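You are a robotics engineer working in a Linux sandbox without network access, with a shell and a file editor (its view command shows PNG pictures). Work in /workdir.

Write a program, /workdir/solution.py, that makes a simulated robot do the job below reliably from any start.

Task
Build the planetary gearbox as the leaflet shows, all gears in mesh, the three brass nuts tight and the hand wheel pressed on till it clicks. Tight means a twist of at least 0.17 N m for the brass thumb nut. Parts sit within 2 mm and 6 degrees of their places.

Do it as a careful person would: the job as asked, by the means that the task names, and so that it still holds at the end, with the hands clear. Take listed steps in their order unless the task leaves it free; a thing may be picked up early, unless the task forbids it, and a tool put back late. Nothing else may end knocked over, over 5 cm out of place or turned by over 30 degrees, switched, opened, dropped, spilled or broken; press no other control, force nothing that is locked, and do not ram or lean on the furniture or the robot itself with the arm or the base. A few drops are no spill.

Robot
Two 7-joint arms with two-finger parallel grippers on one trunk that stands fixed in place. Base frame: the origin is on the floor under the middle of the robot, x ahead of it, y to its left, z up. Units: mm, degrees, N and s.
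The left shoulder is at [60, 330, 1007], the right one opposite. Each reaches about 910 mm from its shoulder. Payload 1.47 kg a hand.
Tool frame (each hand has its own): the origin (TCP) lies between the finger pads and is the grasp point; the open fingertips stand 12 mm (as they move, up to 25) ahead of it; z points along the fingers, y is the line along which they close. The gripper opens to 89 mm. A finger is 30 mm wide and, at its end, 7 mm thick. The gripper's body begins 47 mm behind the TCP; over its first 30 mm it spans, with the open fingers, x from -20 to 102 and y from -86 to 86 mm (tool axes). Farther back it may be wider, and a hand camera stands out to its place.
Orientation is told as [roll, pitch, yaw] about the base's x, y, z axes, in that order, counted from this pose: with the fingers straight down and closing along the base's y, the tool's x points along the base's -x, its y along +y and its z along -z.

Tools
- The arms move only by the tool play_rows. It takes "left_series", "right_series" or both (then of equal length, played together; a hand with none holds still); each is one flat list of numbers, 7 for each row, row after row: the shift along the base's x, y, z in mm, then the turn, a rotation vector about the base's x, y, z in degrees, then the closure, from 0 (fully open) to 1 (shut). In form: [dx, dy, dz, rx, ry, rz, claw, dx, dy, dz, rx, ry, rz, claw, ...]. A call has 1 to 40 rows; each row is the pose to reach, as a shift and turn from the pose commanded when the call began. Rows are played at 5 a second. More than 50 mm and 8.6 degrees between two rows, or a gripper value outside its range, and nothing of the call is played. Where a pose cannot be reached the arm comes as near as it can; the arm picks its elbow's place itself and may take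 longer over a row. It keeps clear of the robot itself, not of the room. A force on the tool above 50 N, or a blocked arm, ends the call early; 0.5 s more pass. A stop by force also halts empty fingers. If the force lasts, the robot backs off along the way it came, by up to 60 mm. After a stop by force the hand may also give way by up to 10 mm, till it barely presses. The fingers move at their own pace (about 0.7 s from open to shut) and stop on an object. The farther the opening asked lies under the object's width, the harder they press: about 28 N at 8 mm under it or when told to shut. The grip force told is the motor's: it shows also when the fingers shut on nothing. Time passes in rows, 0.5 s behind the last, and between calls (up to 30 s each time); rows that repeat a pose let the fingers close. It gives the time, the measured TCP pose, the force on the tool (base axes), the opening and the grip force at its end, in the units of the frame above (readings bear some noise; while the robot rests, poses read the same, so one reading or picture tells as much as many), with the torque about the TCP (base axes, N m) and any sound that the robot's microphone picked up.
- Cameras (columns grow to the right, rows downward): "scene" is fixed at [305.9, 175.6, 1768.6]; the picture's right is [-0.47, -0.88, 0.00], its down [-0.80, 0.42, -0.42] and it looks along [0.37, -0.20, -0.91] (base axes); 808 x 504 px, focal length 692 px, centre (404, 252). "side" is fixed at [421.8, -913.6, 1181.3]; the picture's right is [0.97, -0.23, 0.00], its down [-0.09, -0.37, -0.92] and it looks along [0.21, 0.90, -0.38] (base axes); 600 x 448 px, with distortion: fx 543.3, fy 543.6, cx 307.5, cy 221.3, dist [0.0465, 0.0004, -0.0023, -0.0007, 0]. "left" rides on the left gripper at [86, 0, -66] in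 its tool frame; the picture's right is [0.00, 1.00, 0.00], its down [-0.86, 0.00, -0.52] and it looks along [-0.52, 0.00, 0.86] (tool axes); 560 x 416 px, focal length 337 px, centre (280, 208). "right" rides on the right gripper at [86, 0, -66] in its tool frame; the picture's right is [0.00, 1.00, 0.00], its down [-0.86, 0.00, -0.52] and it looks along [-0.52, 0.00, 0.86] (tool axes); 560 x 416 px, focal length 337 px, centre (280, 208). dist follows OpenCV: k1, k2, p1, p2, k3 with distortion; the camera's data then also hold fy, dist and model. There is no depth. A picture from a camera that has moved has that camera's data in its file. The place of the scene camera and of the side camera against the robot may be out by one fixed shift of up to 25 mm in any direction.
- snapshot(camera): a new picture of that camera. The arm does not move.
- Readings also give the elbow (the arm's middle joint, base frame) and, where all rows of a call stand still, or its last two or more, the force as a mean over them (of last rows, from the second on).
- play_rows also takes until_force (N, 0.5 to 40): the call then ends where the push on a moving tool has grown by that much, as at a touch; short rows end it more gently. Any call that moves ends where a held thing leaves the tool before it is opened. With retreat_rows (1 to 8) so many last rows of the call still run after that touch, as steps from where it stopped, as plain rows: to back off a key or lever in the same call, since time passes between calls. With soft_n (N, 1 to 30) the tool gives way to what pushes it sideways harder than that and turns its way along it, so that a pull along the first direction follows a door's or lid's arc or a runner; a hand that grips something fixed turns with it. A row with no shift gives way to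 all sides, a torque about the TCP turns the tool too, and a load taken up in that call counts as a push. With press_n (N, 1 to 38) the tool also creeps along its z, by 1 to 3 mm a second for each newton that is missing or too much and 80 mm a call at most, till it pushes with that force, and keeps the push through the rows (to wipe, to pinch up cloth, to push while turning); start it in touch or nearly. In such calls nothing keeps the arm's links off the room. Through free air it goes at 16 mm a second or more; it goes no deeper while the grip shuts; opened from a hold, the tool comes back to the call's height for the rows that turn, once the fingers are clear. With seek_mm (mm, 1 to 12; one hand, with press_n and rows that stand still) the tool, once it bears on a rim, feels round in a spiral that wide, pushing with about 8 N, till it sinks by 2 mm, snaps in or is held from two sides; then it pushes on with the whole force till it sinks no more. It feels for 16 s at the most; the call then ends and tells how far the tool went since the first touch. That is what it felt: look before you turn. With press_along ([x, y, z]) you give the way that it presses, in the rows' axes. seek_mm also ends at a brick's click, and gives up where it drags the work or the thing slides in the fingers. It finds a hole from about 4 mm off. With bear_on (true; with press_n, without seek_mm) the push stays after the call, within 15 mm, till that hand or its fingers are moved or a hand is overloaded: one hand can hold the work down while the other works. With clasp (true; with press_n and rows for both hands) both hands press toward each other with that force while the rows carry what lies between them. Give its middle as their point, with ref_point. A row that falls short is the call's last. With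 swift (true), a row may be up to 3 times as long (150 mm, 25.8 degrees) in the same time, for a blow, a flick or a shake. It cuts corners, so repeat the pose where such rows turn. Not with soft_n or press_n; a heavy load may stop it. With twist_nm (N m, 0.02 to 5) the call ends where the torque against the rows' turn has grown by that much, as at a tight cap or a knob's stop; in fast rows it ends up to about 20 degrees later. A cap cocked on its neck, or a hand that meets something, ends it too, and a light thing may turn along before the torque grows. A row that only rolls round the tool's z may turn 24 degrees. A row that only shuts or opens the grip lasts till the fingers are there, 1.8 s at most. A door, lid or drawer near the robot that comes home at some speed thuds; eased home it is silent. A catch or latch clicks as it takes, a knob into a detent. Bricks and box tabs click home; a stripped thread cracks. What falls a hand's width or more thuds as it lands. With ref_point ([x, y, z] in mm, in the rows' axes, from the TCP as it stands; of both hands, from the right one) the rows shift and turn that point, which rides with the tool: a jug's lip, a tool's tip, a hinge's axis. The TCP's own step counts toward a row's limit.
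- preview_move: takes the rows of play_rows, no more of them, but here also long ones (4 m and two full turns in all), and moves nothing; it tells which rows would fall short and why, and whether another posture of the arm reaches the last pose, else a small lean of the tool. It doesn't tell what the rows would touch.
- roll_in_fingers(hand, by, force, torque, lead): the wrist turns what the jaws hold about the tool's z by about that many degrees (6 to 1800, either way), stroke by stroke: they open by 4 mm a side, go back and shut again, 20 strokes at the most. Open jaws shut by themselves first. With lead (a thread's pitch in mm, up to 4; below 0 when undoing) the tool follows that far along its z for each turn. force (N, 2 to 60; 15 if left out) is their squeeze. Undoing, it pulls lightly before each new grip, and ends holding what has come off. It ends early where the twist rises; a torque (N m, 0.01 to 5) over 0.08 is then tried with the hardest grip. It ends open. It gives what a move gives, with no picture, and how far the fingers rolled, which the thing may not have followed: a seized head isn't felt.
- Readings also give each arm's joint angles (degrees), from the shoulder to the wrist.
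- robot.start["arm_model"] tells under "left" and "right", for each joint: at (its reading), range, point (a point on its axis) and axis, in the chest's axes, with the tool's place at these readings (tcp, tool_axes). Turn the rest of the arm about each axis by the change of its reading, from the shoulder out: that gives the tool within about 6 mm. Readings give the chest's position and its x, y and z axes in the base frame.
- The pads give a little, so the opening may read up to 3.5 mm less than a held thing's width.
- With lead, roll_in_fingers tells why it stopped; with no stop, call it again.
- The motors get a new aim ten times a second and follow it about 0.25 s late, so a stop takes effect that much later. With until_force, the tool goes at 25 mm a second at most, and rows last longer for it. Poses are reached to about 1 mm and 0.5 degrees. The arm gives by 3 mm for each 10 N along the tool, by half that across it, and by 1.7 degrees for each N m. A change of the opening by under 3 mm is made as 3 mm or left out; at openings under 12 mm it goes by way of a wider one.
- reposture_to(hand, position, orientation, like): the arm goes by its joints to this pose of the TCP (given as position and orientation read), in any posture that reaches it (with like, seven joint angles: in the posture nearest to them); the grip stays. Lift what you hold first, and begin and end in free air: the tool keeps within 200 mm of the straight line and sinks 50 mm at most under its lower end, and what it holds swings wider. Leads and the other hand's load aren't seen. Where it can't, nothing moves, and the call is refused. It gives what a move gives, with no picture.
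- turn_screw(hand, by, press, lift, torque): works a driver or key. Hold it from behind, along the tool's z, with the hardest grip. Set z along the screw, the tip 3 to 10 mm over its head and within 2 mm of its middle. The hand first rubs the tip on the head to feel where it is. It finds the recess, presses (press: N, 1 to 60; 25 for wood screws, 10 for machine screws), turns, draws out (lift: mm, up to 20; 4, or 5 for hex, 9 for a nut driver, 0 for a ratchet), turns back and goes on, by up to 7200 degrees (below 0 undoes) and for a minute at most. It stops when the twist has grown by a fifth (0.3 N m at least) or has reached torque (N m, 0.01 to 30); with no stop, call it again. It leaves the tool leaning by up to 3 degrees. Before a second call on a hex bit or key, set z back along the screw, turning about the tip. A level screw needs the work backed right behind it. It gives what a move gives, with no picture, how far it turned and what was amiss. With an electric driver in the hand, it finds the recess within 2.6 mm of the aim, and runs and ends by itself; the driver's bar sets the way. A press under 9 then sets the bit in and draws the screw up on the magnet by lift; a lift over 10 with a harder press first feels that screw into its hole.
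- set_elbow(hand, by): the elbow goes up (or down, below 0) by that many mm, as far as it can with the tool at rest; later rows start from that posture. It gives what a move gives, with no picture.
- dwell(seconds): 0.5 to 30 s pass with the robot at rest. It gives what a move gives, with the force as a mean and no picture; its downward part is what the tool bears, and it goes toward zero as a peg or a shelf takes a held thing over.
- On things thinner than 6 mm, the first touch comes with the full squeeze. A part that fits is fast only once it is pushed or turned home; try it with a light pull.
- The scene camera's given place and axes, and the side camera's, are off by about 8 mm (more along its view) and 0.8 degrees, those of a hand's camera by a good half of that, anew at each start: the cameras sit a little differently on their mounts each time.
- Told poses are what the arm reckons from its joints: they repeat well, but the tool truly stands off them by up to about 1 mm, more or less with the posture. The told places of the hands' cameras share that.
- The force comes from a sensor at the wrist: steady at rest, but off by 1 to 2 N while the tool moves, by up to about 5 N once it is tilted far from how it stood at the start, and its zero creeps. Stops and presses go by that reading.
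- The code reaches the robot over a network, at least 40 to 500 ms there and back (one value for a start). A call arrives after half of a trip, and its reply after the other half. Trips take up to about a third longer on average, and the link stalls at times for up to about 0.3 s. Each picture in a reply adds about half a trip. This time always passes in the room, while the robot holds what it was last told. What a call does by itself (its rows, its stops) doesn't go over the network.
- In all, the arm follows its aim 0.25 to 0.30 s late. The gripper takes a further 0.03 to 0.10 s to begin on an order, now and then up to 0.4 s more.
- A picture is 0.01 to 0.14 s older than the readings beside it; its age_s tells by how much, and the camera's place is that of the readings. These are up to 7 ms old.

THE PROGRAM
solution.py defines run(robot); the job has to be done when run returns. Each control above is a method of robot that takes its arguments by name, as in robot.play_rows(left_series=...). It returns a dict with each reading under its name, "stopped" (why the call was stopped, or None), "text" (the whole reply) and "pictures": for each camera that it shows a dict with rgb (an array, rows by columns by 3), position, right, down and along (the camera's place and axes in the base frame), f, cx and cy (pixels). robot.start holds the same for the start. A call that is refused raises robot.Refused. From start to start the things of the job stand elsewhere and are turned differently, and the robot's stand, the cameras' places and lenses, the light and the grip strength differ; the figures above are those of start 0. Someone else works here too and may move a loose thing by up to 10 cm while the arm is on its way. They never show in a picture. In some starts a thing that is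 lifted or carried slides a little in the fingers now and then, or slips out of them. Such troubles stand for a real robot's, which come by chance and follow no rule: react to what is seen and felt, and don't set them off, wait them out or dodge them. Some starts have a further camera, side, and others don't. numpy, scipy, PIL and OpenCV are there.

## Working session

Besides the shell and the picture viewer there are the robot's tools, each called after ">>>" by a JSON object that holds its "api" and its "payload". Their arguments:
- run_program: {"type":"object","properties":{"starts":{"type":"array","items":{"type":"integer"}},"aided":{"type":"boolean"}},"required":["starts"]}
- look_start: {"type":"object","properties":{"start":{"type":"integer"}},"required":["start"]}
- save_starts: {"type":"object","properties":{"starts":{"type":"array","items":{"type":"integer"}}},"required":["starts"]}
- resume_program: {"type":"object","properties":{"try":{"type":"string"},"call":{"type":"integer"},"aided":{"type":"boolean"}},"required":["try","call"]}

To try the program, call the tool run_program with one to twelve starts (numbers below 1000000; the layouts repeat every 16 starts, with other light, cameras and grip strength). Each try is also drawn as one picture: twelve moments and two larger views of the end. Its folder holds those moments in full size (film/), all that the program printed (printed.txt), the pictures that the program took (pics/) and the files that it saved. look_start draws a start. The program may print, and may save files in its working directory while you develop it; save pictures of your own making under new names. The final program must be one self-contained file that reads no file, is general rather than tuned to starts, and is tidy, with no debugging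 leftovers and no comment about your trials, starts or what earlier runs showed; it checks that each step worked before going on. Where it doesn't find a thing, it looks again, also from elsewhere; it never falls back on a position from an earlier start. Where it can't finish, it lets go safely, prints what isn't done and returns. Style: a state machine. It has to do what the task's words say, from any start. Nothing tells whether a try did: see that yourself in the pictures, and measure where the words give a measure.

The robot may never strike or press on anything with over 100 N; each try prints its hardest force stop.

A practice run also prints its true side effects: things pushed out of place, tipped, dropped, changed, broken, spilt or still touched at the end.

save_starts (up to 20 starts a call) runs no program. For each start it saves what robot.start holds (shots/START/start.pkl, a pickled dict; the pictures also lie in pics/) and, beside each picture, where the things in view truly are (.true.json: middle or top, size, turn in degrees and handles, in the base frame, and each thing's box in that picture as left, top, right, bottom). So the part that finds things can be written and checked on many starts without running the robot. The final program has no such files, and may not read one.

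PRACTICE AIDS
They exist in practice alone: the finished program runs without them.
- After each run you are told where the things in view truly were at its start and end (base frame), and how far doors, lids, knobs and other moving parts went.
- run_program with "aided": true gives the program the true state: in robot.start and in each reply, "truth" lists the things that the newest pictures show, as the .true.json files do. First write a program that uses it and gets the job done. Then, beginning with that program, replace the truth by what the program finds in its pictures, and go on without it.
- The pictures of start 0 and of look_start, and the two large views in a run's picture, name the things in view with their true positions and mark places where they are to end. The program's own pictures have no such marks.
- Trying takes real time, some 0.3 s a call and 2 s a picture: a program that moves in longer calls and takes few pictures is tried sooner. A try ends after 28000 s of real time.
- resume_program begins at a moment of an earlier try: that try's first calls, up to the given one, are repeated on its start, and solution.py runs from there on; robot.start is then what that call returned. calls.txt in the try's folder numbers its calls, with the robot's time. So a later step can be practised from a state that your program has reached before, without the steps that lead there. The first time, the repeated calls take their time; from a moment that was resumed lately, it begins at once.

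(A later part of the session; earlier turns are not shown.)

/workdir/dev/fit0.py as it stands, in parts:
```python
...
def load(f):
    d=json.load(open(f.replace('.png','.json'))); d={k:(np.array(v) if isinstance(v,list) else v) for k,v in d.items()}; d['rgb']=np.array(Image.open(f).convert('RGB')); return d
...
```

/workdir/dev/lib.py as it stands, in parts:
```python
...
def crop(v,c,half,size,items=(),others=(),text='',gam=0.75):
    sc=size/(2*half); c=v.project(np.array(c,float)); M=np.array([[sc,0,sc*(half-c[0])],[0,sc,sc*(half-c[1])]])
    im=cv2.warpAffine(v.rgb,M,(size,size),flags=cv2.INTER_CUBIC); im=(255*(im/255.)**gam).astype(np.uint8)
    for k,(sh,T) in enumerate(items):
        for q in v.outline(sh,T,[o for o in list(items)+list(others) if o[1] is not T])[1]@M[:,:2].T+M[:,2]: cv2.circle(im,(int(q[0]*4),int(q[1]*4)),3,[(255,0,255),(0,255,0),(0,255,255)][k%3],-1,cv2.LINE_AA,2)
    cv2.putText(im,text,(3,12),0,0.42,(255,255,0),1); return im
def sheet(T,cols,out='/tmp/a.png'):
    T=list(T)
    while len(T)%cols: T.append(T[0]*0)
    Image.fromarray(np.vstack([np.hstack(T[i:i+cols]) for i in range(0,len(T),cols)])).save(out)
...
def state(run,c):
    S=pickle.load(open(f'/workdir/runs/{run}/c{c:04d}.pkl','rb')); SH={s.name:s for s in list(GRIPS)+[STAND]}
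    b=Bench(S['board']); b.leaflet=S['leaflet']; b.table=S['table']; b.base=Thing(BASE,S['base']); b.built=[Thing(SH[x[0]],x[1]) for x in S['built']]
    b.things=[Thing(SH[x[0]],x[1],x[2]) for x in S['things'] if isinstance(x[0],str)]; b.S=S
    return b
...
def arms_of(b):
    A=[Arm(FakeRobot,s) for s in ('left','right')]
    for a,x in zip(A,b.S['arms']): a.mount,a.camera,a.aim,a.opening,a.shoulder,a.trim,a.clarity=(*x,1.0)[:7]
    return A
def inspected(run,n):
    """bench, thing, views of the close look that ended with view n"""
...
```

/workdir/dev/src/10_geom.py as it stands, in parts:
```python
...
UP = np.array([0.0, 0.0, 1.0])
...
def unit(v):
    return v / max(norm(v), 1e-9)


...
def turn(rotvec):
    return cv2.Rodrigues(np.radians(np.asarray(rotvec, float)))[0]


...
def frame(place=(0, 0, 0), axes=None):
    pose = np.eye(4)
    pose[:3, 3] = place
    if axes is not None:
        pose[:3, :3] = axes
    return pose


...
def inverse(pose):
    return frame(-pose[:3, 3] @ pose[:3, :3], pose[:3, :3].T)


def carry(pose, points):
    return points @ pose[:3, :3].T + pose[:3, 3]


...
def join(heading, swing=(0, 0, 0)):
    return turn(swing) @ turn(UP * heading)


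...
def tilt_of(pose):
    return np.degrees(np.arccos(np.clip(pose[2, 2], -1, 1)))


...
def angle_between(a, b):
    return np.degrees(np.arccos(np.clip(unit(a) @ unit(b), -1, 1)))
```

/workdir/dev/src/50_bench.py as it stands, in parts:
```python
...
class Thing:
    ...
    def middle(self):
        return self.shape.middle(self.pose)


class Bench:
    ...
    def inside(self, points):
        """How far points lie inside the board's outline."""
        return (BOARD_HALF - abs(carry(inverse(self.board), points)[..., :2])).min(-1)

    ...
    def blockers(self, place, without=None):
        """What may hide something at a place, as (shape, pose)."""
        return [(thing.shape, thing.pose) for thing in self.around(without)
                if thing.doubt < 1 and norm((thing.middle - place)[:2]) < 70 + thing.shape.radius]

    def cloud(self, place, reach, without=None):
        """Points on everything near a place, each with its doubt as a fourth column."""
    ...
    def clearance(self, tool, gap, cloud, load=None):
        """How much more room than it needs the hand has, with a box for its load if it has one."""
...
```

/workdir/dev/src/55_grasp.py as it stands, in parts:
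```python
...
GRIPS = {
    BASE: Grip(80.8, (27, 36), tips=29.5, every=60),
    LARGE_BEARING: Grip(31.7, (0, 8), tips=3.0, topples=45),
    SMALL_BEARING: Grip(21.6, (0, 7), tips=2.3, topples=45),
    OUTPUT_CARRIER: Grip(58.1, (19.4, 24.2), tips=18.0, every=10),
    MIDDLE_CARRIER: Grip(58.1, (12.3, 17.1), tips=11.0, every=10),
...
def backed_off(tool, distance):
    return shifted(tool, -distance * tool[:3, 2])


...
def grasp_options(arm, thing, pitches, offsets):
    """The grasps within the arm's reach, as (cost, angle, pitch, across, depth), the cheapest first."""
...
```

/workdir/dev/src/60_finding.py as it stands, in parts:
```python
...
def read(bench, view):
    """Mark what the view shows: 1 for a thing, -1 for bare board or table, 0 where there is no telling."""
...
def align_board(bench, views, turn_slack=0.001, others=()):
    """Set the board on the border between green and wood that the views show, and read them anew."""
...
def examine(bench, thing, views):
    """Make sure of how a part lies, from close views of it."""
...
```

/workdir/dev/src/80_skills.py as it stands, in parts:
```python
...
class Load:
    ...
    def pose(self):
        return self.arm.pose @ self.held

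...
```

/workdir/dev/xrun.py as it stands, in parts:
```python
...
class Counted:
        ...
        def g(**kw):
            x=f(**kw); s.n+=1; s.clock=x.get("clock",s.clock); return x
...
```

```bash
cd /workdir/dev; sed -n 18,66p ../runs/025_start65/log.txt | cut -c1-210; grep -n -E "force on the tool (reached|rose|was|above)|50 N" ../runs/02[235]_*/log.txt | cut -c1-200 | head -20
```

```text
CHECK 65 t187 shift_base large bearing
  grip base right g80.7 F[-0.3  1.2  0.4] [-5.09 -0.   44.88] p0.3 r0.0 h0.1
  held0 v26 [-4.65 -0.06 44.94] p0.2 r-0.0 h0.2 0.68
  !stop t219.8 p[627.5  33.9 798.9] F[-0.2 -0.3 -8.2] M[0.02, -0.07, 0.02] g80.7/27.0 stopped in row 10 (right hand): the force on the tool change 
       [ 0.4 -0.7  3.1]
  box [27, 28] [622.73  33.85 753.81] h0.2 t0.0 0.76
  trim right [0.   0.   0.19]
  box [29, 30] [623.5   32.98 753.59] h-0.2 t0.0 0.74
  trim left [0.   0.   0.41]
CHECK 90 t246 choose large bearing
  inspect large bearing v32 [ 815.56 -180.74  754.  ] h0.1 t0.0
CHECK 95 t262 fetch large bearing
  grip large bearing right g32.1 F[-0.1  0.5  0.2] [-11.24   0.01  27.62] p15.0 r-0.1 h-15.4
  held0 v34 [-11.51  -0.2   27.56] p15.0 r-0.1 h-15.4 0.72
CHECK 101 t272 fit_part large bearing
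  !stop t275.5 p[649.7    9.4  873.79] F[-0.2 -0.1  0. ] M[0.02, -0.04, -0.01] g21.9/0.0 stopped in row 14 (right hand): the held thing left the tool 
      stopped in row 14 (right hand): the held thing left the tool; the commanded pose is now the measured one [ 23.2 -26.2  45.8]
TROUBLE fit_part the right arm did not get through [11, 11]
CHECK 102 t276 recover large bearing
  box [35] [623.63  33.27 754.06] h-0.1 t0.0 0.75
CHECK 111 t295 review large bearing
CHECK 111 t295 choose large bearing
  inspect large bearing v39 [673.33 -20.08 764.39] h-20.8 t1.2
CHECK 116 t314 fetch large bearing
  grip large bearing left g31.5 F[-0.2 -0.1  0.2] [ 0.14 -0.01 27.33] p-0.1 r0.2 h59.8
  held0 v41 [-0.03 -0.46 27.32] p1.8 r0.7 h59.8 0.71
CHECK 123 t345 fit_part large bearing
  held v42 [ 0.   -0.09 27.32] p1.9 r0.7 h59.7 0.71
  box [42] [623.72  32.73 754.2 ] h-0.2 t0.0 0.62
  settled [ 0.14  0.1  -0.08]
  held v43 [ 0.04 -0.14 27.52] p1.9 r0.7 h59.7 0.70
  box [43] [623.91  32.73 754.12] h-0.2 t0.0 0.61
  !stop t355.9 p[622.9   33.8  816.71] F[ 0.2  0.1 -0.2] M[-0.02, 0.01, 0.0] g31.5/25.8 stopped in row 11 (left hand): the force on the tool passed  {'stops so far': '1, the hardest at 50 N'}
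      stopped in row 11 (left hand): the force on the tool passed its limit at 50 N (the readings are from after the stop); the commanded pose is now the me [-0.2  0.5  1.6]
  lowered 6.1 lat [-0.4  0.4] mouth [0. 0.] 0.0 F [ 0.2  0.1 -0.2]
  !stop t356.6 p[622.1   34.5  816.71] F[-0.1  0.1 -0.1] M[-0.01, -0.03, 0.0] g40.5/0.1 stopped in row 1 (left hand): the force on the tool passed i {'stops so far': '2, the hardest at 50 N'}
      stopped in row 1 (left hand): the force on the tool passed its limit at 50 N (the readings are from after the stop); the commanded pose is now the mea [-0.8  0.7  0. ]
CHECK 130 t358 check large bearing
  box [45] [623.77  32.56 754.14] h-0.2 t0.0 0.72
  float v45 
  SEATED large bearing v45 [ 0.  -0.6  4. ] h-1.4 t11.0 s0.79 f0.98 d0.1
TROUBLE check the large bearing is not in its place [8, -2]
CHECK 134 t363 recover large bearing
  box [46] [623.71  33.21 754.07] h-0.2 t0.0 0.79
CHECK 142 t374 search_gearbox large bearing
  ONBOX large bearing v50 ('[-6.97 -4.11  3.52] h22.3 t42.5', np.float64(0.5), np.float32(0.91))
CHECK 146 t380 review large bearing
CHECK 146 t380 choose large bearing
  inspect large bearing v52 None
../runs/022_start38/log.txt:404:  !stop t1533.4 p[ 587.2  -331.6   783.45] F[0.2 1.1 0.7] M[-0.19, 0.0, 0.01] g21.6/24.6 stopped in row 10 (right hand): the force on the tool passed {'stops so far': '
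../runs/022_start38/log.txt:405:      stopped in row 10 (right hand): the force on the tool passed its limit at 50 N (the readings are from after the stop); the commanded pose is now the m [ 0.5 -1.  
../runs/022_start38/log.txt:421:  !stop t1588.1 p[616.    21.   866.85] F[-0.2  0.9  0.5] M[-0.16, -0.06, 0.03] g22.1/26.4 stopped in row 33 (right hand): the force on the tool change {'stops so far':
../runs/022_start38/log.txt:430:  !stop t1617.7 p[617.5   23.1  878.82] F[-3.9  4.7  3.7] M[-0.03, -0.1, 0.0] g12.4/0.0 stopped in row 9 (left hand): the force on the tool changed  {'stops so far': '1
../runs/022_start38/log.txt:435:  !short t1630.5 p[618.1   19.4  867.12] F[-6.4  3.8 16.8] M[0.03, 0.1, 0.02] g11.5/0.0  {'stops so far': '1, the hardest at 50 N'}
../runs/022_start38/log.txt:437:  !short t1632.1 p[617.4   19.6  891.52] F[-0.7  0.1  1.3] M[-0.02, -0.12, 0.01] g11.5/0.0  {'stops so far': '1, the hardest at 50 N'}
../runs/022_start38/log.txt:453:  !stop t1688.7 p[596.    68.8  870.42] F[-0.9  1.   1.1] M[-0.06, -0.13, 0.03] g23.9/25.1 stopped in row 9 (left hand): the force on the tool changed  {'stops so far':
../runs/022_start38/log.txt:455:  !short t1694.9 p[588.2   54.4  869.62] F[ 0.  -2.1  3.6] M[-0.07, -0.06, 0.01] g23.5/25.3  {'stops so far': '1, the hardest at 50 N'}
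../runs/022_start38/log.txt:466:  * t1783.4 p[594.7   60.1  865.02] F[-0.9  0.5  1. ] M[-0.09, -0.16, 0.02] g35.9/0.0  {'stops so far': '1, the hardest at 50 N', 'fingers rolled': 1080.0, 'strokes': 7
../runs/022_start38/log.txt:467:  * t1839.8 p[594.6   60.3  862.12] F[-0.9  0.3  1.2] M[-0.06, -0.16, 0.02] g36.3/0.0 the twist at the wrist rose to the torque asked for {'stops so far': '1, the harde
../runs/022_start38/log.txt:484:  !stop t1905.2 p[591.   -19.3  867.85] F[-2.  -1.9  1. ] M[-0.09, 0.04, 0.04] g23.1/25.7 stopped in row 12 (right hand): the force on the tool change {'stops so far': 
../runs/022_start38/log.txt:486:  !short t1911.5 p[590.   -19.   867.15] F[-1.2 -0.6  2.8] M[-0.12, 0.0, 0.05] g23.1/25.8  {'stops so far': '1, the hardest at 50 N'}
../runs/022_start38/log.txt:497:  * t1997.0 p[590.4  -19.7  865.75] F[ 0.1  0.7 -0.5] M[-0.08, -0.04, 0.04] g35.9/0.0  {'stops so far': '1, the hardest at 50 N', 'fingers rolled': 1070.0, 'strokes': 7
../runs/022_start38/log.txt:498:  * t2052.7 p[590.4  -19.8  864.75] F[ 0.3  0.7 -0.1] M[-0.08, -0.01, 0.05] g36.3/0.1 the twist at the wrist rose to the torque asked for {'stops so far': '1, the harde
../runs/022_start38/log.txt:511:  !stop t2092.0 p[661.9   16.8  867.85] F[ 2.6  1.9 -0.2] M[-0.15, 0.01, 0.04] g23.5/24.8 stopped in row 14 (right hand): the force on the tool change {'stops so far': 
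../runs/022_start38/log.txt:513:  !short t2098.2 p[660.8   18.6  866.95] F[3.7 2.7 2.2] M[-0.11, 0.07, 0.07] g23.5/25.0  {'stops so far': '1, the hardest at 50 N'}
../runs/022_start38/log.txt:524:  * t2190.6 p[660.7   17.4  864.72] F[-0.2  0.2  0.5] M[-0.04, -0.06, 0.02] g35.7/0.0  {'stops so far': '1, the hardest at 50 N', 'fingers rolled': 1070.0, 'strokes': 7
../runs/022_start38/log.txt:525:  * t2244.4 p[661.7   17.4  863.42] F[-0.2  0.4  0.8] M[-0.06, -0.05, 0.01] g36.3/0.1 the twist at the wrist rose to the torque asked for {'stops so far': '1, the harde
../runs/022_start38/log.txt:550:  !stop t2322.9 p[ 606.6  -370.1   822.35] F[0. 1. 0.] M[-0.12, -0.06, 0.05] g35.9/0.1 stopped in row 7 (right hand): the held thing left the tool; {'stops so far': '1,
../runs/022_start38/log.txt:562:  !stop t2363.7 p[ 609.8  -277.3   832.55] F[-0.2  0.6 -0.2] M[-0.06, -0.08, 0.07] g35.7/0.0 stopped in row 8 (right hand): the held thing left the tool; {'stops so far
```

```bash
cd /workdir/runs; for f in 019*/log.txt 02*/log.txt; do awk -v f=$f '/^CHECK/{c=$4" "$5" "$6} /^  held/{h=$0} /settled/{s=$0} /^      stopped.*passed its limit/{getline n; print substr(f,1,11), c, "|", substr(h,1,70), "|", s, "|", substr(n,1,60)}' $f; done | sed 's/  */ /g'; echo; for f in 02[1-5]*/log.txt; do awk -v f=$f '/^CHECK/{c=$4" "$5" "$6} /^  held/{h=$0} /lowered/&&c=="fit_part large bearing"{l=l" "$0} /SEATED large/{print substr(f,1,11), substr(h,index(h,"]")+1), l, substr($0,index($0,"[")); l=""}' $f; done | sed -e 's/  */ /g' -e 's/mouth \[0. 0.\] -*0.0//g' | cut -c1-170
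```

```text
019_start0/ fit_part large bearing | held v36 [-0.67 -0.09 27.21] p0.8 r0.3 h-14.7 0.70 | settled [ 0.41 -0.2 -0.84] | lowered 5.9 lat [-0.6 -0.1] mouth [0. 0.] 0.0 F [-0.3 0.4
022_start38 move_part small bearing | held0 v193 [ 8.06 -0.1 25.44] p65.8 r-1.2 h-0.2 0.46 | settled [-0.13 0.04 0.03] | CHECK 618 t1536 choose small bearing
022_start41 move_part small bearing | held v149 [ 0.75 -0.49 32.83] p0.4 r-0.5 h-0.2 0.61 | settled [-0.24 -0.19 0.02] | grip small bearing right g21.2 F[-2. 1.4 -1.2] [ 0.23 -0
023_start51 fit_part large bearing | held v33 [ 0.36 0.33 26.59] p0.1 r-0.2 h0.1 0.68 | settled [ 0.23 -0.2 0.46] | lowered 6.0 lat [ 0.2 -0.2] mouth [0. 0.] 0.0 F [-0.1 0.2
023_start54 fit_part large bearing | held v52 [ 0.32 -0.17 27.42] p-0.0 r0.3 h0.0 0.67 | settled [-0.17 -0.49 -0.42] | lowered 5.5 lat [-0.5 0.8] mouth [0. 0.] 0.0 F [-0.1 0. 
023_start54 fit_part large bearing | held v52 [ 0.32 -0.17 27.42] p-0.0 r0.3 h0.0 0.67 | settled [-0.17 -0.49 -0.42] | CHECK 161 t458 check large bearing
025_start65 fit_part large bearing | held v43 [ 0.04 -0.14 27.52] p1.9 r0.7 h59.7 0.70 | settled [ 0.14 0.1 -0.08] | lowered 6.1 lat [-0.4 0.4] mouth [0. 0.] 0.0 F [ 0.2 0.1
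025_start65 fit_part large bearing | held v43 [ 0.04 -0.14 27.52] p1.9 r0.7 h59.7 0.70 | settled [ 0.14 0.1 -0.08] | CHECK 130 t358 check large bearing
025_start70 fit_part large bearing | held v55 [ 1.31 -0.08 27.2 ] p0.1 r-0.1 h-0.1 0.75 | settled [ 0.1 0.32 -0.21] | lowered 6.3 lat [-0.1 0.5] mouth [0. 0.] 0.0 F [ 0.5 0. 
025_start70 move_part small bearing | held0 v189 [ 8.38 -0.19 24.7 ] p66.7 r0.6 h124.0 0.50 | settled [ 0.19 -0.42 -0.09] | CHECK 597 t1440 choose small bearing

021_start36 p-0.3 r-0.1 h-30.3 0.75 lowered 6.0 lat [0.4 0.1]  F [-0.3 0. 0.4] [0. 0.2 0.8] h-6.0 t0.6 s0.90 f0.99 d0.4
022_start33 p15.1 r0.0 h-15.6 0.73 lowered 4.9 lat [ 0. -0.3]  F [ 0. 0. -0.3] [ 0.1 -0.2 0.7] h0.3 t1.0 s0.86 f1.00 d0.2
022_start34 p3.3 r-0.0 h-0.1 0.75 lowered 4.6 lat [-0.2 0.2]  F [-0.3 -0.2 -0.8] [0.4 0.3 0.5] h1.5 t0.5 s0.86 f0.98 d0.3
022_start37 p0.5 r-0.2 h-0.2 0.73 lowered 6.0 lat [0.2 0. ]  F [-0.9 -0.5 3.1] [-0.1 0.3 0.5] h5.5 t0.7 s0.87 f1.00 d0.1
022_start38 p0.2 r0.1 h-0.4 0.71 lowered 5.5 lat [ 0.3 -0. ]  F [-0.1 0.5 0.6] [ 0.2 -0. 0.8] h-6.1 t0.6 s0.88 f1.00 d0.1
022_start39 p-0.0 r0.2 h-30.3 0.69 lowered 4.8 lat [ 0.2 -0.1]  F [0. 0.4 0.3] [-0.3 0. 0.5] h4.0 t0.8 s0.86 f1.00 d0.1
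022_start40 p0.2 r-0.0 h0.1 0.81 lowered 5.6 lat [-0. 0.]  F [ 0.2 -0.3 -0.2] [-0.2 0.1 0.9] h0.0 t0.5 s0.89 f1.00 d0.2
022_start41 p0.3 r0.3 h-30.0 0.68 lowered 5.4 lat [ 0.1 -0.2]  F [-0.8 -1.4 2.2] [-0.2 0.1 0.6] h0.6 t0.3 s0.87 f1.00 d0.2
022_start42 p0.0 r-0.2 h0.3 0.66 lowered 5.4 lat [ 0.3 -0.1]  F [-0.2 0.4 1.7] [0.3 0.4 0.7] h-5.6 t1.6 s0.85 f1.00 d0.3
022_start43 p-0.1 r-0.8 h29.9 0.80 lowered 5.9 lat [ 0.4 -0.1]  F [-0.7 0.7 2.1] [0.1 0.1 0.9] h-11.8 t0.7 s0.87 f1.00 d0.1
022_start46 p0.0 r0.1 h29.9 0.73 lowered 5.1 lat [-0. 0.2]  F [-0.1 -0.2 1.6] [ 0.4 -0.2 0.7] h3.9 t1.2 s0.87 f0.99 d0.3
022_start47 p10.9 r0.6 h15.5 0.80 lowered 5.6 lat [ 0.2 -0.1]  F [ 0.9 -0.1 0.5] [-0.1 -0.1 0.9] h-0.2 t0.9 s0.89 f0.99 d0.2
023_start48 p0.3 r0.3 h-15.0 0.69 lowered 5.2 lat [0.2 0.4]  F [0.8 0.1 0.4] [ 0.1 -0. 0.3] h-0.7 t0.5 s0.88 f0.97 d0.2
023_start50 p0.2 r0.1 h-30.1 0.76 lowered 4.7 lat [-0.1 0. ]  F [ 0.4 0.1 -0.7] [0.2 0.1 0.8] h3.6 t0.4 s0.88 f1.00 d0.1
023_start51 p0.1 r-0.2 h0.1 0.68 lowered 6.0 lat [ 0.2 -0.2]  F [-0.1 0.2 1. ] [-0. 0.1 0.3] h1.5 t0.8 s0.87 f1.00 d0.2
023_start52 p0.2 r0.1 h-44.8 0.73 lowered 4.7 lat [-0.1 0.7]  F [-0.3 0.9 0.4] [-0.1 0.5 0.6] h0.3 t0.6 s0.86 f1.00 d0.2
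023_start54 p-0.0 r0.3 h0.0 0.67 lowered 5.5 lat [-0.5 0.8]  F [-0.1 0. -0.1] [0.4 0.2 0.1] h0.1 t0.5 s0.87 f0.99 d0.5
023_start57 p0.1 r0.1 h-44.8 0.75 lowered 4.5 lat [-0.2 -0.4]  F [0. 0. 1.6] [ 0.5 -0.1 0.5] h4.4 t0.9 s0.88 f0.99 d0.4
023_start58 p0.1 r0.1 h-0.0 0.64 lowered 4.8 lat [ 0.1 -0.3]  F [ 0. -0.1 -0.2] [ 0.4 -0.2 0.8] h-0.5 t0.9 s0.83 f1.00 d0.4
023_start60 p0.0 r-0.2 h14.9 0.70 lowered 4.5 lat [0. 0.7]  F [-0.4 -0.3 0.5] [-0. 0. 0.6] h-1.8 t1.0 s0.86 f0.99 d0.3
023_start61 p-0.0 r0.1 h-30.0 0.69 lowered 5.2 lat [-0.2 0.4]  F [-1.2 0.1 2.9] [-0. -0.1 0.7] h2.1 t0.7 s0.87 f1.00 d0.3
023_start62 p0.2 r0.1 h14.9 0.72 lowered 5.4 lat [-0. 0.1]  F [0. 0.4 1.9] [-0.4 0.1 0.9] h1.3 t0.6 s0.88 f0.93 d0.3
023_start63 p0.1 r0.5 h-59.9 0.67 lowered 5.1 lat [0.3 0. ]  F [ 0.8 -0.3 -0.9] [ 0.2 -0. 0.5] h3.0 t0.6 s0.88 f1.00 d0.3
025_start64 p0.0 r-0.1 h0.2 0.63 lowered 5.4 lat [0.2 0.2]  F [ 0.2 -0.3 0.4] [-0.2 0.2 0.6] h-0.0 t1.0 s0.81 f0.97 d0.1
025_start65 p1.9 r0.7 h59.7 0.70 lowered 6.1 lat [-0.4 0.4]  F [ 0.2 0.1 -0.2] [ 0. -0.6 4. ] h-1.4 t11.0 s0.79 f0.98 d0.1
025_start67 p0.2 r-0.0 h-14.9 0.71 lowered 4.9 lat [0.3 0.2]  F [ 0.5 -0.1 0.2] [-0.1 0.2 0.5] h1.3 t0.5 s0.90 f0.99 d0.2
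025_start69 p1.4 r-0.9 h-15.9 0.72 lowered 4.6 lat [-0.1 -0.2]  F [-0.3 -0.2 0.6] [-0.1 0.3 1. ] h-7.4 t0.4 s0.89 f1.00 d0.3
025_start70 p0.1 r-0.1 h-0.1 0.75 lowered 6.3 lat [-0.1 0.5]  F [ 0.5 0. -0.2] [-0.5 0.3 0.6] h-10.5 t0.5 s0.89 f0.99 d0.4
025_start71 p-0.1 r-0.2 h-29.9 0.62 lowered 4.9 lat [-0.8 0. ]  F [-0.3 0.4 -0.2] [-0.3 0.2 0.6] h1.3 t0.9 s0.85 f1.00 d0.1
025_start72 p-0.0 r-0.0 h15.3 0.80 lowered 5.1 lat [0.1 0.4]  F [-0.4 0.4 2.1] [-0.5 -0. 0.7] h-5.8 t0.4 s0.88 f1.00 d0.7
025_start73 p0.1 r-0.1 h-44.9 0.72 lowered 5.3 lat [-0.1 -0. ]  F [-0.2 0.1 -0.2] [ 0.3 -0.3 1.4] h-0.6 t0.4 s0.83 f1.00 d0.6
025_start74 p0.2 r0.1 h-0.0 0.66 lowered 5.1 lat [0.1 0.5]  F [-0.2 0. 1.4] [-0. 0.4 0.6] h7.7 t0.9 s0.84 f1.00 d0.4
025_start75 p-0.1 r-0.7 h30.3 0.69 lowered 5.5 lat [-0.4 -0. ]  F [0.6 0.9 2.3] [-0.1 0.5 1.1] h-3.1 t0.9 s0.84 f1.00 d0.2
025_start79 p-0.0 r0.0 h-59.9 0.61 lowered 6.2 lat [-0. 0.1]  F [-0.7 -0.1 -0.1] [0.1 0. 1.1] h-2.4 t1.0 s0.81 f1.00 d0.2
```

```bash
cat /tmp/bash_jobs.1000/77ad43c96849/std*; cd /workdir/runs; grep -h -B3 -A3 "passed its limit" 022_start38/log.txt 022_start41/log.txt 025_start70/log.txt | cut -c1-150 | grep -v "^      " | head -50
```

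```text
start33 planet t0 fit p-0 r3.0 | ring t0 mv p40 r2.3 | input  t0 fit p0 r9.6 | cover t10 fit p15 r8.4 | small  t0 fit p0 r1.0 | nut t0 fit p-0 r4.2 | nut t0 fit p-0 r4.2 | nut t0 fit p-0 r4.7 | nut t0 fit p-0 r4.2
start34 large  t40 fit p0 r1.6 | output t0 fit p15 r16.2 | planet t0 fit p-0 r3.0 | cover t12 fit p-0 r7.1 | nut t88 mv p75 r5.2 | nut t0 fit p0 r4.7 | nut t88 moved0.8 mv p-30 r4.0 | hand w t0 moved0.9 fit p0 r8.2
start37 large  t47 fit p0 r1.6 | cover t15 fit p5 r5.8 | nut t0 fit p0 r4.7 | nut t0 fit p-0 r4.7
start38 large  t0 fit p0 r2.2 | output t38 mv p50 r10.1 | planet t89 mv p-30 r4.9 | input  t0 fit p-0 r10.4 | small  t89 mv p90 r0.4 | nut t40 fit p0 r2.3 | hand w t0 fit p0 r9.5
start39 small  t53 mv p0 r0.9 | large  t0 fit p-0 r2.2 | planet t0 fit p5 r2.4 | ring t11 fit p5 r4.0 | cover t14 fit p15 r8.5 | nut t0 fit p0 r4.1 | nut t0 fit p-0 r4.7 | nut t0 fit p0 r4.7 | hand w t2 fit p0 r9.0
start64 output t4 mv p20 r8.7 | planet t0 fit p-0 r2.5 | planet t0 fit p0 r3.0 | middle t0 fit p5 r9.6 | planet t0 fit p-0 r2.9 | planet t0 fit p0 r3.0 | ring t9 fit p-0 r4.5 | nut t0 fit p-0 r3.9 | nut t0 mv p25 r3.2 | nut t42 fit p0 r0.4 | hand w t2 fit p0 r6.5
start65 
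start67 small  t0 fit p-0 r1.5 | nut t0 fit p-0 r4.7 | spacer t0 fit p0 r3.0 | hand w t11 fit p-0 r5.2
start69 large  t47 fit p0 r1.5 | cover t15 fit p5 r5.3 | nut t0 fit p0 r4.7 | nut t0 fit p-0 r4.5
start70 large  t0 fit p-0 r2.2 | output t38 mv p50 r10.1 | planet t88 mv p-30 r2.3 | input  t0 fit p0 r10.5 | small  t87 NONE v187 | nut t39 fit p0 r1.9 | hand w t0 moved1.3 fit p-0 r8.2
start71 small  t53 mv p0 r1.0 | large  t0 fit p-0 r2.2 | planet t0 fit p5 r2.4
start72 large  t0 fit p-0 r2.2 | output t38 mv p35 r3.3 | planet t49 fit p0 r2.3 | ring t9 fit p-0 r8.0 | cover t12 fit p0 r8.3 | small  t44 fit p-0 r0.3 | nut t0 fit p0 r4.2 | nut t0 mv p15 r3.7 | hand w t9 fit p10 r2.3
start73 planet t0 fit p0 r2.5 | middle t0 fit p0 r11.7 | ring t12 fit p15 r3.9 | cover t17 fit p-0 r6.5 | small  t83 NONE v150 | small  t87 NONE v161 | nut t0 moved1.1 fit p0 r4.2
start74 small  t0 mv p0 r1.5 | large  t0 fit p0 r2.2 | output t5 mv p25 r8.7 | planet t0 fit p-0 r2.5 | planet t0 fit p0 r2.5 | ring t0 fit p-0 r4.3
start75 large  t0 fit p0 r2.2 | ring t12 fit p10 r3.2 | input  t0 fit p0 r10.3 | cover t0 fit p5 r6.7 | small  t43 fit p-0 r0.8 | nut t0 fit p0 r4.2 | nut t0 fit p-0 r4.7 | hand w t10 fit p-5 r2.5
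start79 large  t33 fit p15 r3.7 | middle t0 fit p0 r11.2 | planet t0 fit p0 r2.5 | planet t0 fit p5 r1.7 | cover t0 fit p10 r6.0 | small  t0 fit p0 r1.5 | nut t40 mv p-35 r3.3
start40 large  t0 fit p0 r2.2 | planet t49 fit p-0 r2.5 | ring t9 fit p0 r8.5 | cover t12 fit p0 r8.7 | cover t0 fit p-0 r7.6 | small  t50 fit p0 r1.6 | nut t0 fit p0 r4.2 | nut t0 mv p15 r3.7 | hand w t9 fit p5 r2.5
start41 planet t0 fit p0 r2.5 | middle t0 fit p0 r11.7 | ring t12 fit p15 r3.5 | cover t17 fit p-0 r6.6 | small  t82 NONE v153 | small  t85 moved2.6 NONE v160 | nut t0 moved1.3 fit p0 r4.2
start42 small  t0 mv p0 r1.5 | large  t0 fit p0 r2.2 | output t5 mv p25 r8.6 | planet t0 moved1.0 fit p-0 r2.5 | planet t0 fit p0 r2.5 | ring t0 fit p-0 r4.3
start43 middle t0 mv p-0 r10.2 | large  t0 fit p0 r2.2 | ring t12 fit p10 r3.7 | input  t0 fit p-0 r10.4 | cover t0 fit p5 r6.7 | small  t43 fit p0 r0.3 | nut t0 fit p0 r4.5 | nut t0 fit p0 r4.7 | hand w t9 fit p-5 r2.0
start46 planet t0 fit p0 r2.9 | planet t49 fit p-0 r3.0 | planet t0 fit p0 r2.5 | ring t11 mv p55 r4.0 | input  t0 mv p25 r7.0 | cover t15 fit p0 r7.1 | small  t0 fit p-0 r1.5 | nut t0 fit p0 r3.9
start47 large  t32 fit p15 r2.4 | middle t0 fit p0 r11.2 | planet t0 fit p0 r2.5 | planet t0 fit p5 r1.7 | cover t0 fit p10 r6.0 | small  t0 fit p0 r1.2 | nut t39 mv p-35 r3.6
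start48 output t4 mv p20 r7.9 | planet t0 fit p0 r2.5 | planet t0 fit p-0 r2.1 | middle t0 fit p5 r9.6 | planet t0 fit p0 r2.8 | planet t0 fit p-0 r3.0 | ring t10 fit p0 r5.4 | nut t0 fit p-0 r3.5 | nut t0 mv p25 r3.2 | nut t41 fit p-0 r1.7 | hand w t2 fit p0 r6.3
start50 large  t39 fit p0 r1.4 | output t0 fit p15 r17.6 | planet t0 fit p-0 r3.0 | cover t11 fit p0 r6.4 | nut t87 NONE v197 | nut t0 fit p0 r4.7 | nut t89 moved1.0 mv p-30 r2.7 | hand w t1 fit p-0 r9.4
start51 small  t0 fit p0 r1.5 | nut t0 fit p-0 r4.1 | spacer t0 fit p-0 r2.9 | hand w t10 fit p10 r3.6
start52 output t0 fit p0 r16.9 | planet t0 fit p0 r3.0 | planet t0 fit p-0 r2.5 | ring t0 fit p10 r2.6 | cover t0 fit p10 r5.6 | nut t0 fit p0 r4.7 | nut t0 fit p0 r4.5 | spacer t0 mv p20 r2.9
start54 large  t0 fit p-0 r2.2 | output t38 mv p50 r10.3 | planet t90 moved0.9 mv p-30 r4.8 | input  t0 fit p-0 r10.3 | small  t90 NONE v172 | nut t41 fit p0 r2.3 | hand w t0 fit p0 r8.2
start57 planet t0 fit p0 r2.5 | middle t0 fit p0 r11.7 | ring t12 fit p15 r3.6 | cover t17 fit p0 r7.0 | small  t84 NONE v169 | small  t90 NONE v176 | small  t89 NONE v183 | nut t0 moved0.8 fit p0 r4.2
start58 small  t0 mv p0 r1.5 | large  t0 fit p0 r2.2 | output t5 mv p25 r8.4 | planet t0 fit p0 r2.5 | planet t0 fit p0 r2.5 | ring t0 fit p0 r4.3
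start60 planet t59 fit p0 r2.8 | planet t0 fit p-0 r2.5 | ring t14 mv p25 r5.6 | input  t0 fit p-0 r22.6 | cover t11 fit p10 r5.6 | nut t0 fit p0 r3.7 | nut t0 fit p-0 r4.2 | spacer t0 fit p-0 r2.9
start61 planet t89 mv p80 r4.4 | planet t62 fit p-0 r0.0 | planet t60 fit p0 r2.2 | ring t11 fit p15 r4.4 | input  t0 fit p5 r21.4 | cover t0 fit p5 r6.7 | small  t0 fit p-0 r1.5 | nut t0 fit p-0 r4.2 | nut t0 mv p0 r4.7
start62 hand w t45 mv p0 r5.8 | planet t49 fit p0 r1.8 | planet t0 fit p-0 r2.9 | planet t0 fit p0 r2.5 | ring t11 mv p55 r2.6 | input  t0 mv p25 r7.2 | cover t15 fit p0 r6.7 | small  t0 NONE v153 | nut t0 fit p0 r3.8
start63 large  t32 fit p15 r3.6 | middle t0 fit p-0 r11.2 | planet t0 fit p-0 r2.5 | planet t0 fit p5 r1.7 | cover t0 fit p10 r6.0 | small  t0 mv p0 r1.5 | nut t39 mv p-35 r3.7
  grip small bearing right g22.1 F[0.  0.5 0.6] [ 7.32 -0.01 25.81] p65.1 r0.2 h-0.2
  held0 v193 [ 8.06 -0.1  25.44] p65.8 r-1.2 h-0.2 0.46
  !stop t1533.4 p[ 587.2  -331.6   783.45] F[0.2 1.1 0.7] M[-0.19, 0.0, 0.01] g21.6/24.6 stopped in row 10 (right hand): the force on the tool passed 
CHECK 618 t1536 choose small bearing
  inspect small bearing v195 [ 596.36 -321.9   753.3 ] h-0.0 t0.0
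CHECK 622 t1542 fetch small bearing
--
CHECK 470 t1234 plan_move small bearing
CHECK 470 t1234 move_part small bearing
  !stop t1250.7 p[514.3  -36.5  770.06] F[-2.   1.4 -1.2] M[-0.06, -0.41, -0.05] g21.2/23.8 stopped in row 2 (right hand): the force on the tool passe
  grip small bearing right g21.2 F[-2.   1.4 -1.2] [ 0.23 -0.   26.97] p-40.0 r0.0 h143.1
  held0 v162 [ 0.03 -0.85 26.48] p-41.5 r-1.3 h142.1 0.73
  !stop t1259.5 p[593.3  -97.9  784.06] F[-0.7 -0.9  0.7] M[0.15, -0.1, -0.01] g21.2/24.6 stopped in row 10 (right hand): the force on the tool change
--
  held v55 [ 1.31 -0.08 27.2 ] p0.1 r-0.1 h-0.1 0.75
  box [55] [617.16  16.   753.76] h-0.2 t0.0 0.76
  !stop t432.8 p[616.5   15.2  816.22] F[ 0.5  0.  -0.2] M[0.0, 0.09, -0.01] g31.9/27.7 stopped in row 11 (right hand): the force on the tool passed {
  lowered 6.3 lat [-0.1  0.5] mouth [0. 0.] 0.0 F [ 0.5  0.  -0.2]
CHECK 179 t436 check large bearing
  box [57] [617.44  15.52 754.03] h-0.3 t0.0 0.83
--
  grip small bearing right g22.0 F[ 0.2 -0.8 -0.5] [ 7.51  0.02 25.1 ] p65.0 r-0.3 h126.4
  held0 v189 [ 8.38 -0.19 24.7 ] p66.7 r0.6 h124.0 0.50
  !stop t1438.1 p[ 586.6  -329.6   783.12] F[-0.6 -1.   0.3] M[0.15, 0.05, 0.0] g30.7/0.1 stopped in row 1 (right hand): the force on the tool passed 
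CHECK 597 t1440 choose small bearing
  inspect small bearing v191 [ 595.6  -321.62  753.8 ] h0.3 t0.0
CHECK 601 t1446 fetch small bearing
```

```bash
cd /workdir/dev; cat > /tmp/cases.py <<'E'
exec(open('/workdir/dev/lib.py').read())
CASES=[('025_start70',187),('025_start73',150),('025_start73',161),('022_start41',153),('022_start41',160),('023_start50',197),('023_start54',172),('023_start57',169),('023_start57',176),('023_start57',183),('023_start62',153),('022_start38',191)]
def case(run,n):
    b,t,V=inspected(run,n); align_board(b,V,others=b.blockers(t.middle)); examine(b,t,V); return b,t,V
E
cat > /tmp/t.py <<'E'
exec(open('/tmp/cases.py').read())
T=[]; out=[]
for run,n in CASES:
    try: b,t,V=case(run,n)
    except Exception as e: print(run,n,e); continue
    out.append((run,n,b.board,t.pose))
    loc=inverse(b.board)@t.pose; sk=carry(t.pose,t.shape.skin); sk=sk[sk[:,2]<b.level]
    c=min(int(f[-8:-4]) for f in glob.glob(f'/workdir/runs/{run}/c0*.pkl') if int(f[-8:-4])>=b.S['n'] and pickle.load(open(f,'rb'))['state'] in('move_part','fetch'))
    P=state(run,c).S['plan']; h=inverse(P[2])@t.pose; g=GRIPS[t.shape]; cl=b.cloud(t.middle,170,t)
    print(run,n,t.shape.name,t.middle.round(1),'axis',t.pose[:3,2].round(2),'in %.1f gap %.1f'%(b.inside(t.middle),-b.inside(sk).max()),'old: mid',t.shape.middle(h).round(1),'p%.0f'%np.degrees(np.arctan2(h[0,2],-h[2,2])),'z',P[2][:3,2].round(2),'room',[round(float(b.clearance(P[2],w,cl)),1) for w in (g.width,g.opening)])
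    T.append(crop(V[0],t.middle,60,300,[(t.shape,t.pose)],text=f'{run} {n}'))
sheet(T,4); pickle.dump(out,open('/tmp/cases.pkl','wb'))
E
python3 /tmp/t.py
```

```text
025_start70 187 small bearing [ 543.4 -409.2  749.9] axis [ 0.99 -0.12  0.05] in -7.4 gap 2.7 old: mid [10.6 -0.  24.1] p65 z [-0.35  0.23 -0.91] room [-0.7, -0.8]
025_start73 150 small bearing [526.7 -39.2 746.4] axis [-0.99 -0.12  0.12] in -6.1 gap 1.2 old: mid [-10.7   0.1  23.9] p80 z [ 0.07 -0.06 -1.  ] room [-6.7, -6.4]
025_start73 161 small bearing [528.  -37.1 750. ] axis [-1.   -0.    0.06] in -4.6 gap 1.2 old: mid [-4.8  0.1 23.9] p-30 z [ 0.84  0.02 -0.55] room [-0.3, 0.1]
022_start41 153 small bearing [528.7 -36.7 750.5] axis [-0.99  0.05  0.13] in -5.6 gap 1.4 old: mid [-11.   -0.3  23.4] p71 z [ 0.2  -0.07 -0.98] room [0.3, 0.1]
022_start41 160 small bearing [528.7 -38.1 749.2] axis [-0.99 -0.09  0.08] in -5.5 gap 1.1 old: mid [-5.2  0.6 25.1] p-40 z [ 0.72 -0.02 -0.7 ] room [-1.2, -0.8]
023_start50 197 nut [534.9  36.2 750.4] axis [-1.   -0.03  0.05] in -14.9 gap 7.5 old: mid [-7.1  0.1 25.3] p73 z [ 0.25  0.08 -0.97] room [-0.8, 3.1]
023_start54 172 small bearing [ 543.2 -410.3  749.6] axis [-1.    0.08  0.01] in -7.1 gap 2.9 old: mid [10.6 -0.2 24.6] p-85 z [ 0.08 -0.04 -1.  ] room [0.2, -0.2]
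023_start57 169 small bearing [528.2 -38.6 748.6] axis [-0.99 -0.05  0.1 ] in -5.3 gap 1.2 old: mid [-10.7   0.2  23.9] p80 z [ 0.08 -0.06 -1.  ] room [-0.7, -4.3]
023_start57 176 small bearing [529.5 -37.4 750.8] axis [-1.    0.01  0.01] in -4.0 gap 0.6 old: mid [-10.8  -0.   24.2] p83 z [ 0.11 -0.06 -0.99] room [-4.5, -4.2]
023_start57 183 small bearing [529.8 -37.5 750.7] axis [ 1.   -0.02  0.02] in -4.0 gap 0.3 old: mid [-67.5 -59.7  33. ] p89 z [ 0.  0. -1.] room [-0.8, 2.5]
023_start62 153 small bearing [522.4  97.7 742.8] axis [ 0. -0.  1.] in -11.8 gap 1.0 old: mid [ 4.8  0.  24. ] p-0 z [-0. -0. -1.] room [-1.0, -0.8]
022_start38 191 small bearing [ 542.3 -409.5  749.9] axis [ 0.99 -0.1   0.03] in -7.0 gap 2.5 old: mid [10.6 -0.  23.9] p65 z [-0.38  0.2  -0.9 ] room [-1.0, -1.1]
```

View /tmp/a.png

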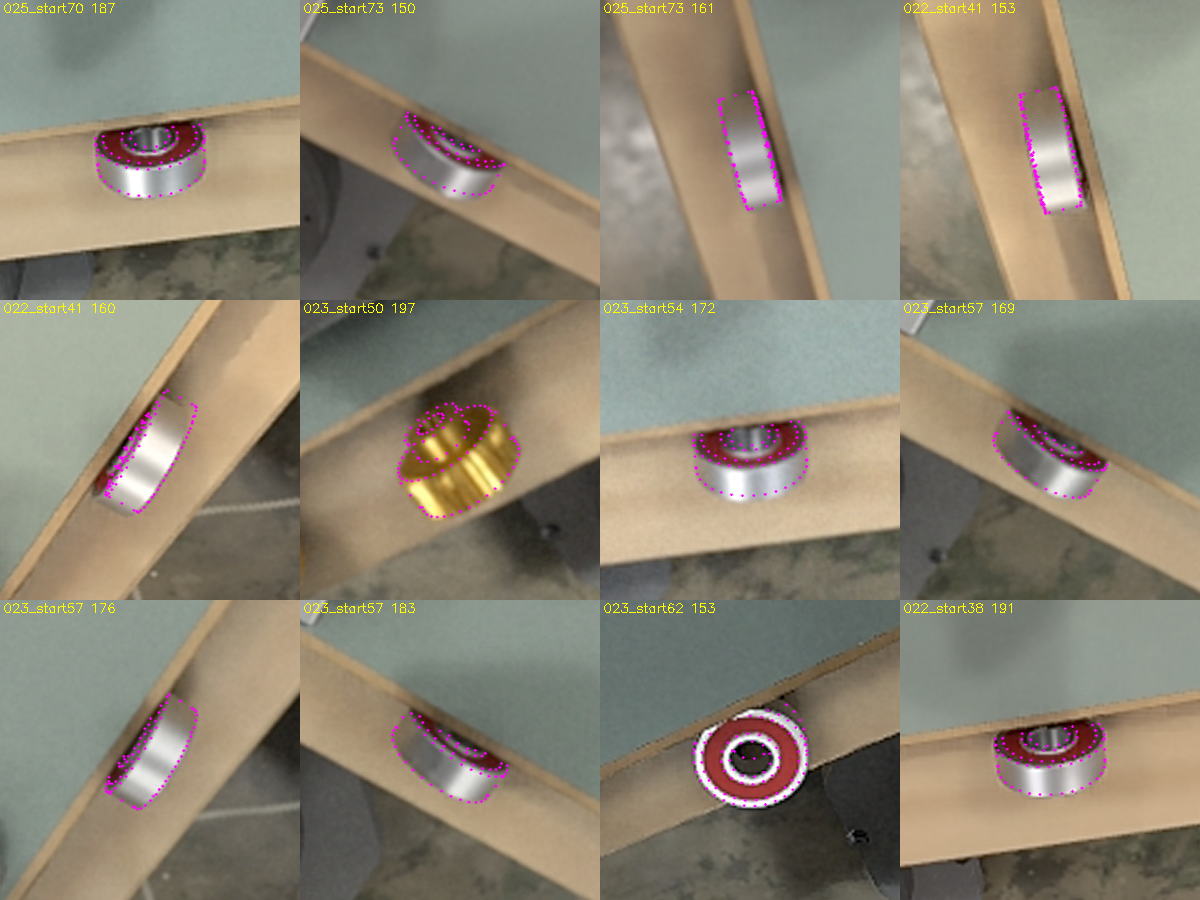

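```bash
cd /workdir/dev; cat > /tmp/t.py <<'E'
exec(open('/tmp/cases.py').read())
for run,n,B,P in pickle.load(open('/tmp/cases.pkl','rb'))[int(sys.argv[1])::2]:
    b,t,V=inspected(run,n); b.board=B; t.pose=P; g=GRIPS[t.shape]; A=arms_of(b); cl=b.cloud(t.middle,120,t); res={}
    for arm in A:
      for c,ang,pit,ac,dep in grasp_options(arm,t,range(-175,180,5),((0,5,-5,8,-8,10.5,-10.5,12,-12,12.7,-12.7),(-2.2,-1.5,-.75,0,2))):
        tool=P@g.tool(ang,pit,ac,dep); sl=180-tilt_of(tool)
        if abs(90-angle_between(tool[:3,1],UP))>16: continue
        for tw in (0,5,-5):
            T=frame(t.middle)@frame(axes=turn(unit(np.cross(tool[:3,1],P[:3,2]))*tw))@frame(-t.middle)@tool
            r=b.clearance(T,g.opening,cl)
            if r<-.5: continue
            r=min(r,b.clearance(T,g.width,cl),b.clearance(backed_off(T,12),g.opening,cl))
            k=('A' if sl<25 else 'B',tw!=0,abs(ac)>11)
            if r>res.get(k,(-9,))[0]: res[k]=(round(float(r),1),arm.side[0],pit,ac,round(dep-g.depth,1),round(sl))
    print(run,n,t.shape.name,' '.join(f"{k[0]}{'t'*k[1]}{'+'*k[2]}:{v[0]}{v[1]}p{v[2]}a{v[3]}d{v[4]}s{v[5]}" for k,v in sorted(res.items())),flush=True)
E
timeout 560 python3 /tmp/t.py 0 > /tmp/o1 & timeout 560 python3 /tmp/t.py 1 > /tmp/o2; wait; cat /tmp/o1 /tmp/o2
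```

```text
025_start70 187 small bearing A+:1.4rp95a12.7d0.0s8 At:1.1rp95a10.5d-0.8s8 At+:3.3rp95a12.7d-0.8s8 Bt+:1.0rp60a12.7d2.0s27
025_start73 161 small bearing A:-0.3lp65a-10.5d-0.8s22 A+:1.0lp75a-12.7d-0.8s12 At:-0.3lp70a10.5d2.0s17 At+:0.3lp70a-12.7d-0.8s17 B:-0.3lp-35a-5d2.0s52 B+:-0.5lp-30a-12d0.0s57 Bt:-0.1lp-40a-5d2.0s47 Bt+:-0.7rp-30a-12d0.0s57
022_start41 160 small bearing A:-0.7rp70a8d-0.8s16 A+:0.6rp-80a12.7d-0.8s13 At:0.3lp70a-10.5d-0.8s16 At+:2.1lp80a-12.7d-0.8s6 B:-0.2lp45a10.5d-0.8s40 B+:-1.3lp-30a-12d2.0s56 Bt:-0.3lp50a10.5d0.0s37 Bt+:-0.1rp45a12.7d2.0s40
023_start54 172 small bearing A:-0.4rp-85a10.5d0.0s7 A+:1.8rp-85a12.7d0.0s7 At:1.5rp-85a10.5d-0.8s7 At+:3.7rp-85a12.7d-0.8s7 B+:0.6rp-115a12.7d2.0s26 Bt:-0.1rp-120a10.5d-0.8s32 Bt+:0.6rp-115a12.7d2.0s26
023_start57 176 small bearing A:-0.6rp80a8d-0.8s10 A+:0.8lp75a-12.7d0.0s15 At:-0.1lp-75a10.5d-0.8s19 At+:-0.4rp75a12d2.0s15 B:-0.0lp50a5d-0.8s40 B+:-1.2rp-120a12d2.0s32 Bt:-0.4rp-50a0d0.0s40 Bt+:-0.5lp-30a-12d0.0s60
023_start62 153 small bearing A:-0.8lp5a10.5d0.0s5 A+:-0.8lp5a12d0.0s5 At:-0.1rp0a10.5d0.0s0 At+:-0.1rp0a12.7d0.0s0 B:-0.5lp40a-10.5d-0.8s40 B+:-0.4lp50a-12d0.0s50
025_start73 150 small bearing A:-0.6lp-65a-10.5d-0.8s18 A+:0.7rp-80a12.7d-0.8s12 At:0.4lp-80a10.5d0.0s12 At+:2.1lp80a-12.7d0.0s5 B:-0.1lp-35a-8d0.0s48 B+:-1.3lp-25a-12d0.0s59 Bt:-0.2lp50a5d-0.8s33 Bt+:-0.2lp45a12d2.0s38
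022_start41 153 small bearing A:-0.3lp60a0d0.0s23 A+:1.4rp80a-12.7d0.0s12 At:0.4lp65a-10.5d-0.8s18 At+:2.3lp70a-12.7d-0.8s13 B:-0.3rp45a10.5d-0.8s39 B+:-0.5lp-30a-12d0.0s52 Bt:-0.2lp-50a0d0.0s33
023_start50 197 nut A:-0.2lp-65a-10.5d-0.8s24 A+:-0.2rp75a-12d0.0s13 At:-0.0rp-65a5d-2.2s23 At+:-0.0rp75a-12.7d0.0s13 B:-0.0rp-35a-5d-1.5s52 B+:-0.4lp50a12.7d2.0s38 Bt:-0.1rp-45a-5d0.0s42 Bt+:-0.2lp50a12d-1.5s38
023_start57 169 small bearing A:-0.4rp70a10.5d-0.8s14 A+:1.4lp-80a12.7d0.0s13 At:0.0rp70a-10.5d-0.8s14 At+:1.5lp75a-12.7d-0.8s10 B:-0.5rp-35a-5d0.0s49 Bt:-0.1lp-40a-5d0.0s44 Bt+:-1.3lp-30a-12d2.0s55
023_start57 183 small bearing A:-0.3lp-100a10.5d-0.8s12 A+:0.5rp-100a-12.7d-0.8s15 At:-0.2lp-105a5d0.0s17 At+:0.2lp105a12.7d0.0s17 B:-0.1lp135a-5d2.0s46 B+:-0.4lp150a-12d0.0s61 Bt:-0.1lp135a-5d2.0s46 Bt+:-0.8rp150a-12d0.0s61
022_start38 191 small bearing A:-0.5rp95a10.5d-0.8s12 A+:1.5rp95a12.7d-0.8s8 At:1.2rp95a10.5d-0.8s8 At+:3.4rp95a12.7d-0.8s8 B:-0.1rp55a10.5d-0.8s34 B+:1.0rp65a12.7d2.0s25 Bt+:0.3rp65a12.7d2.0s25
```

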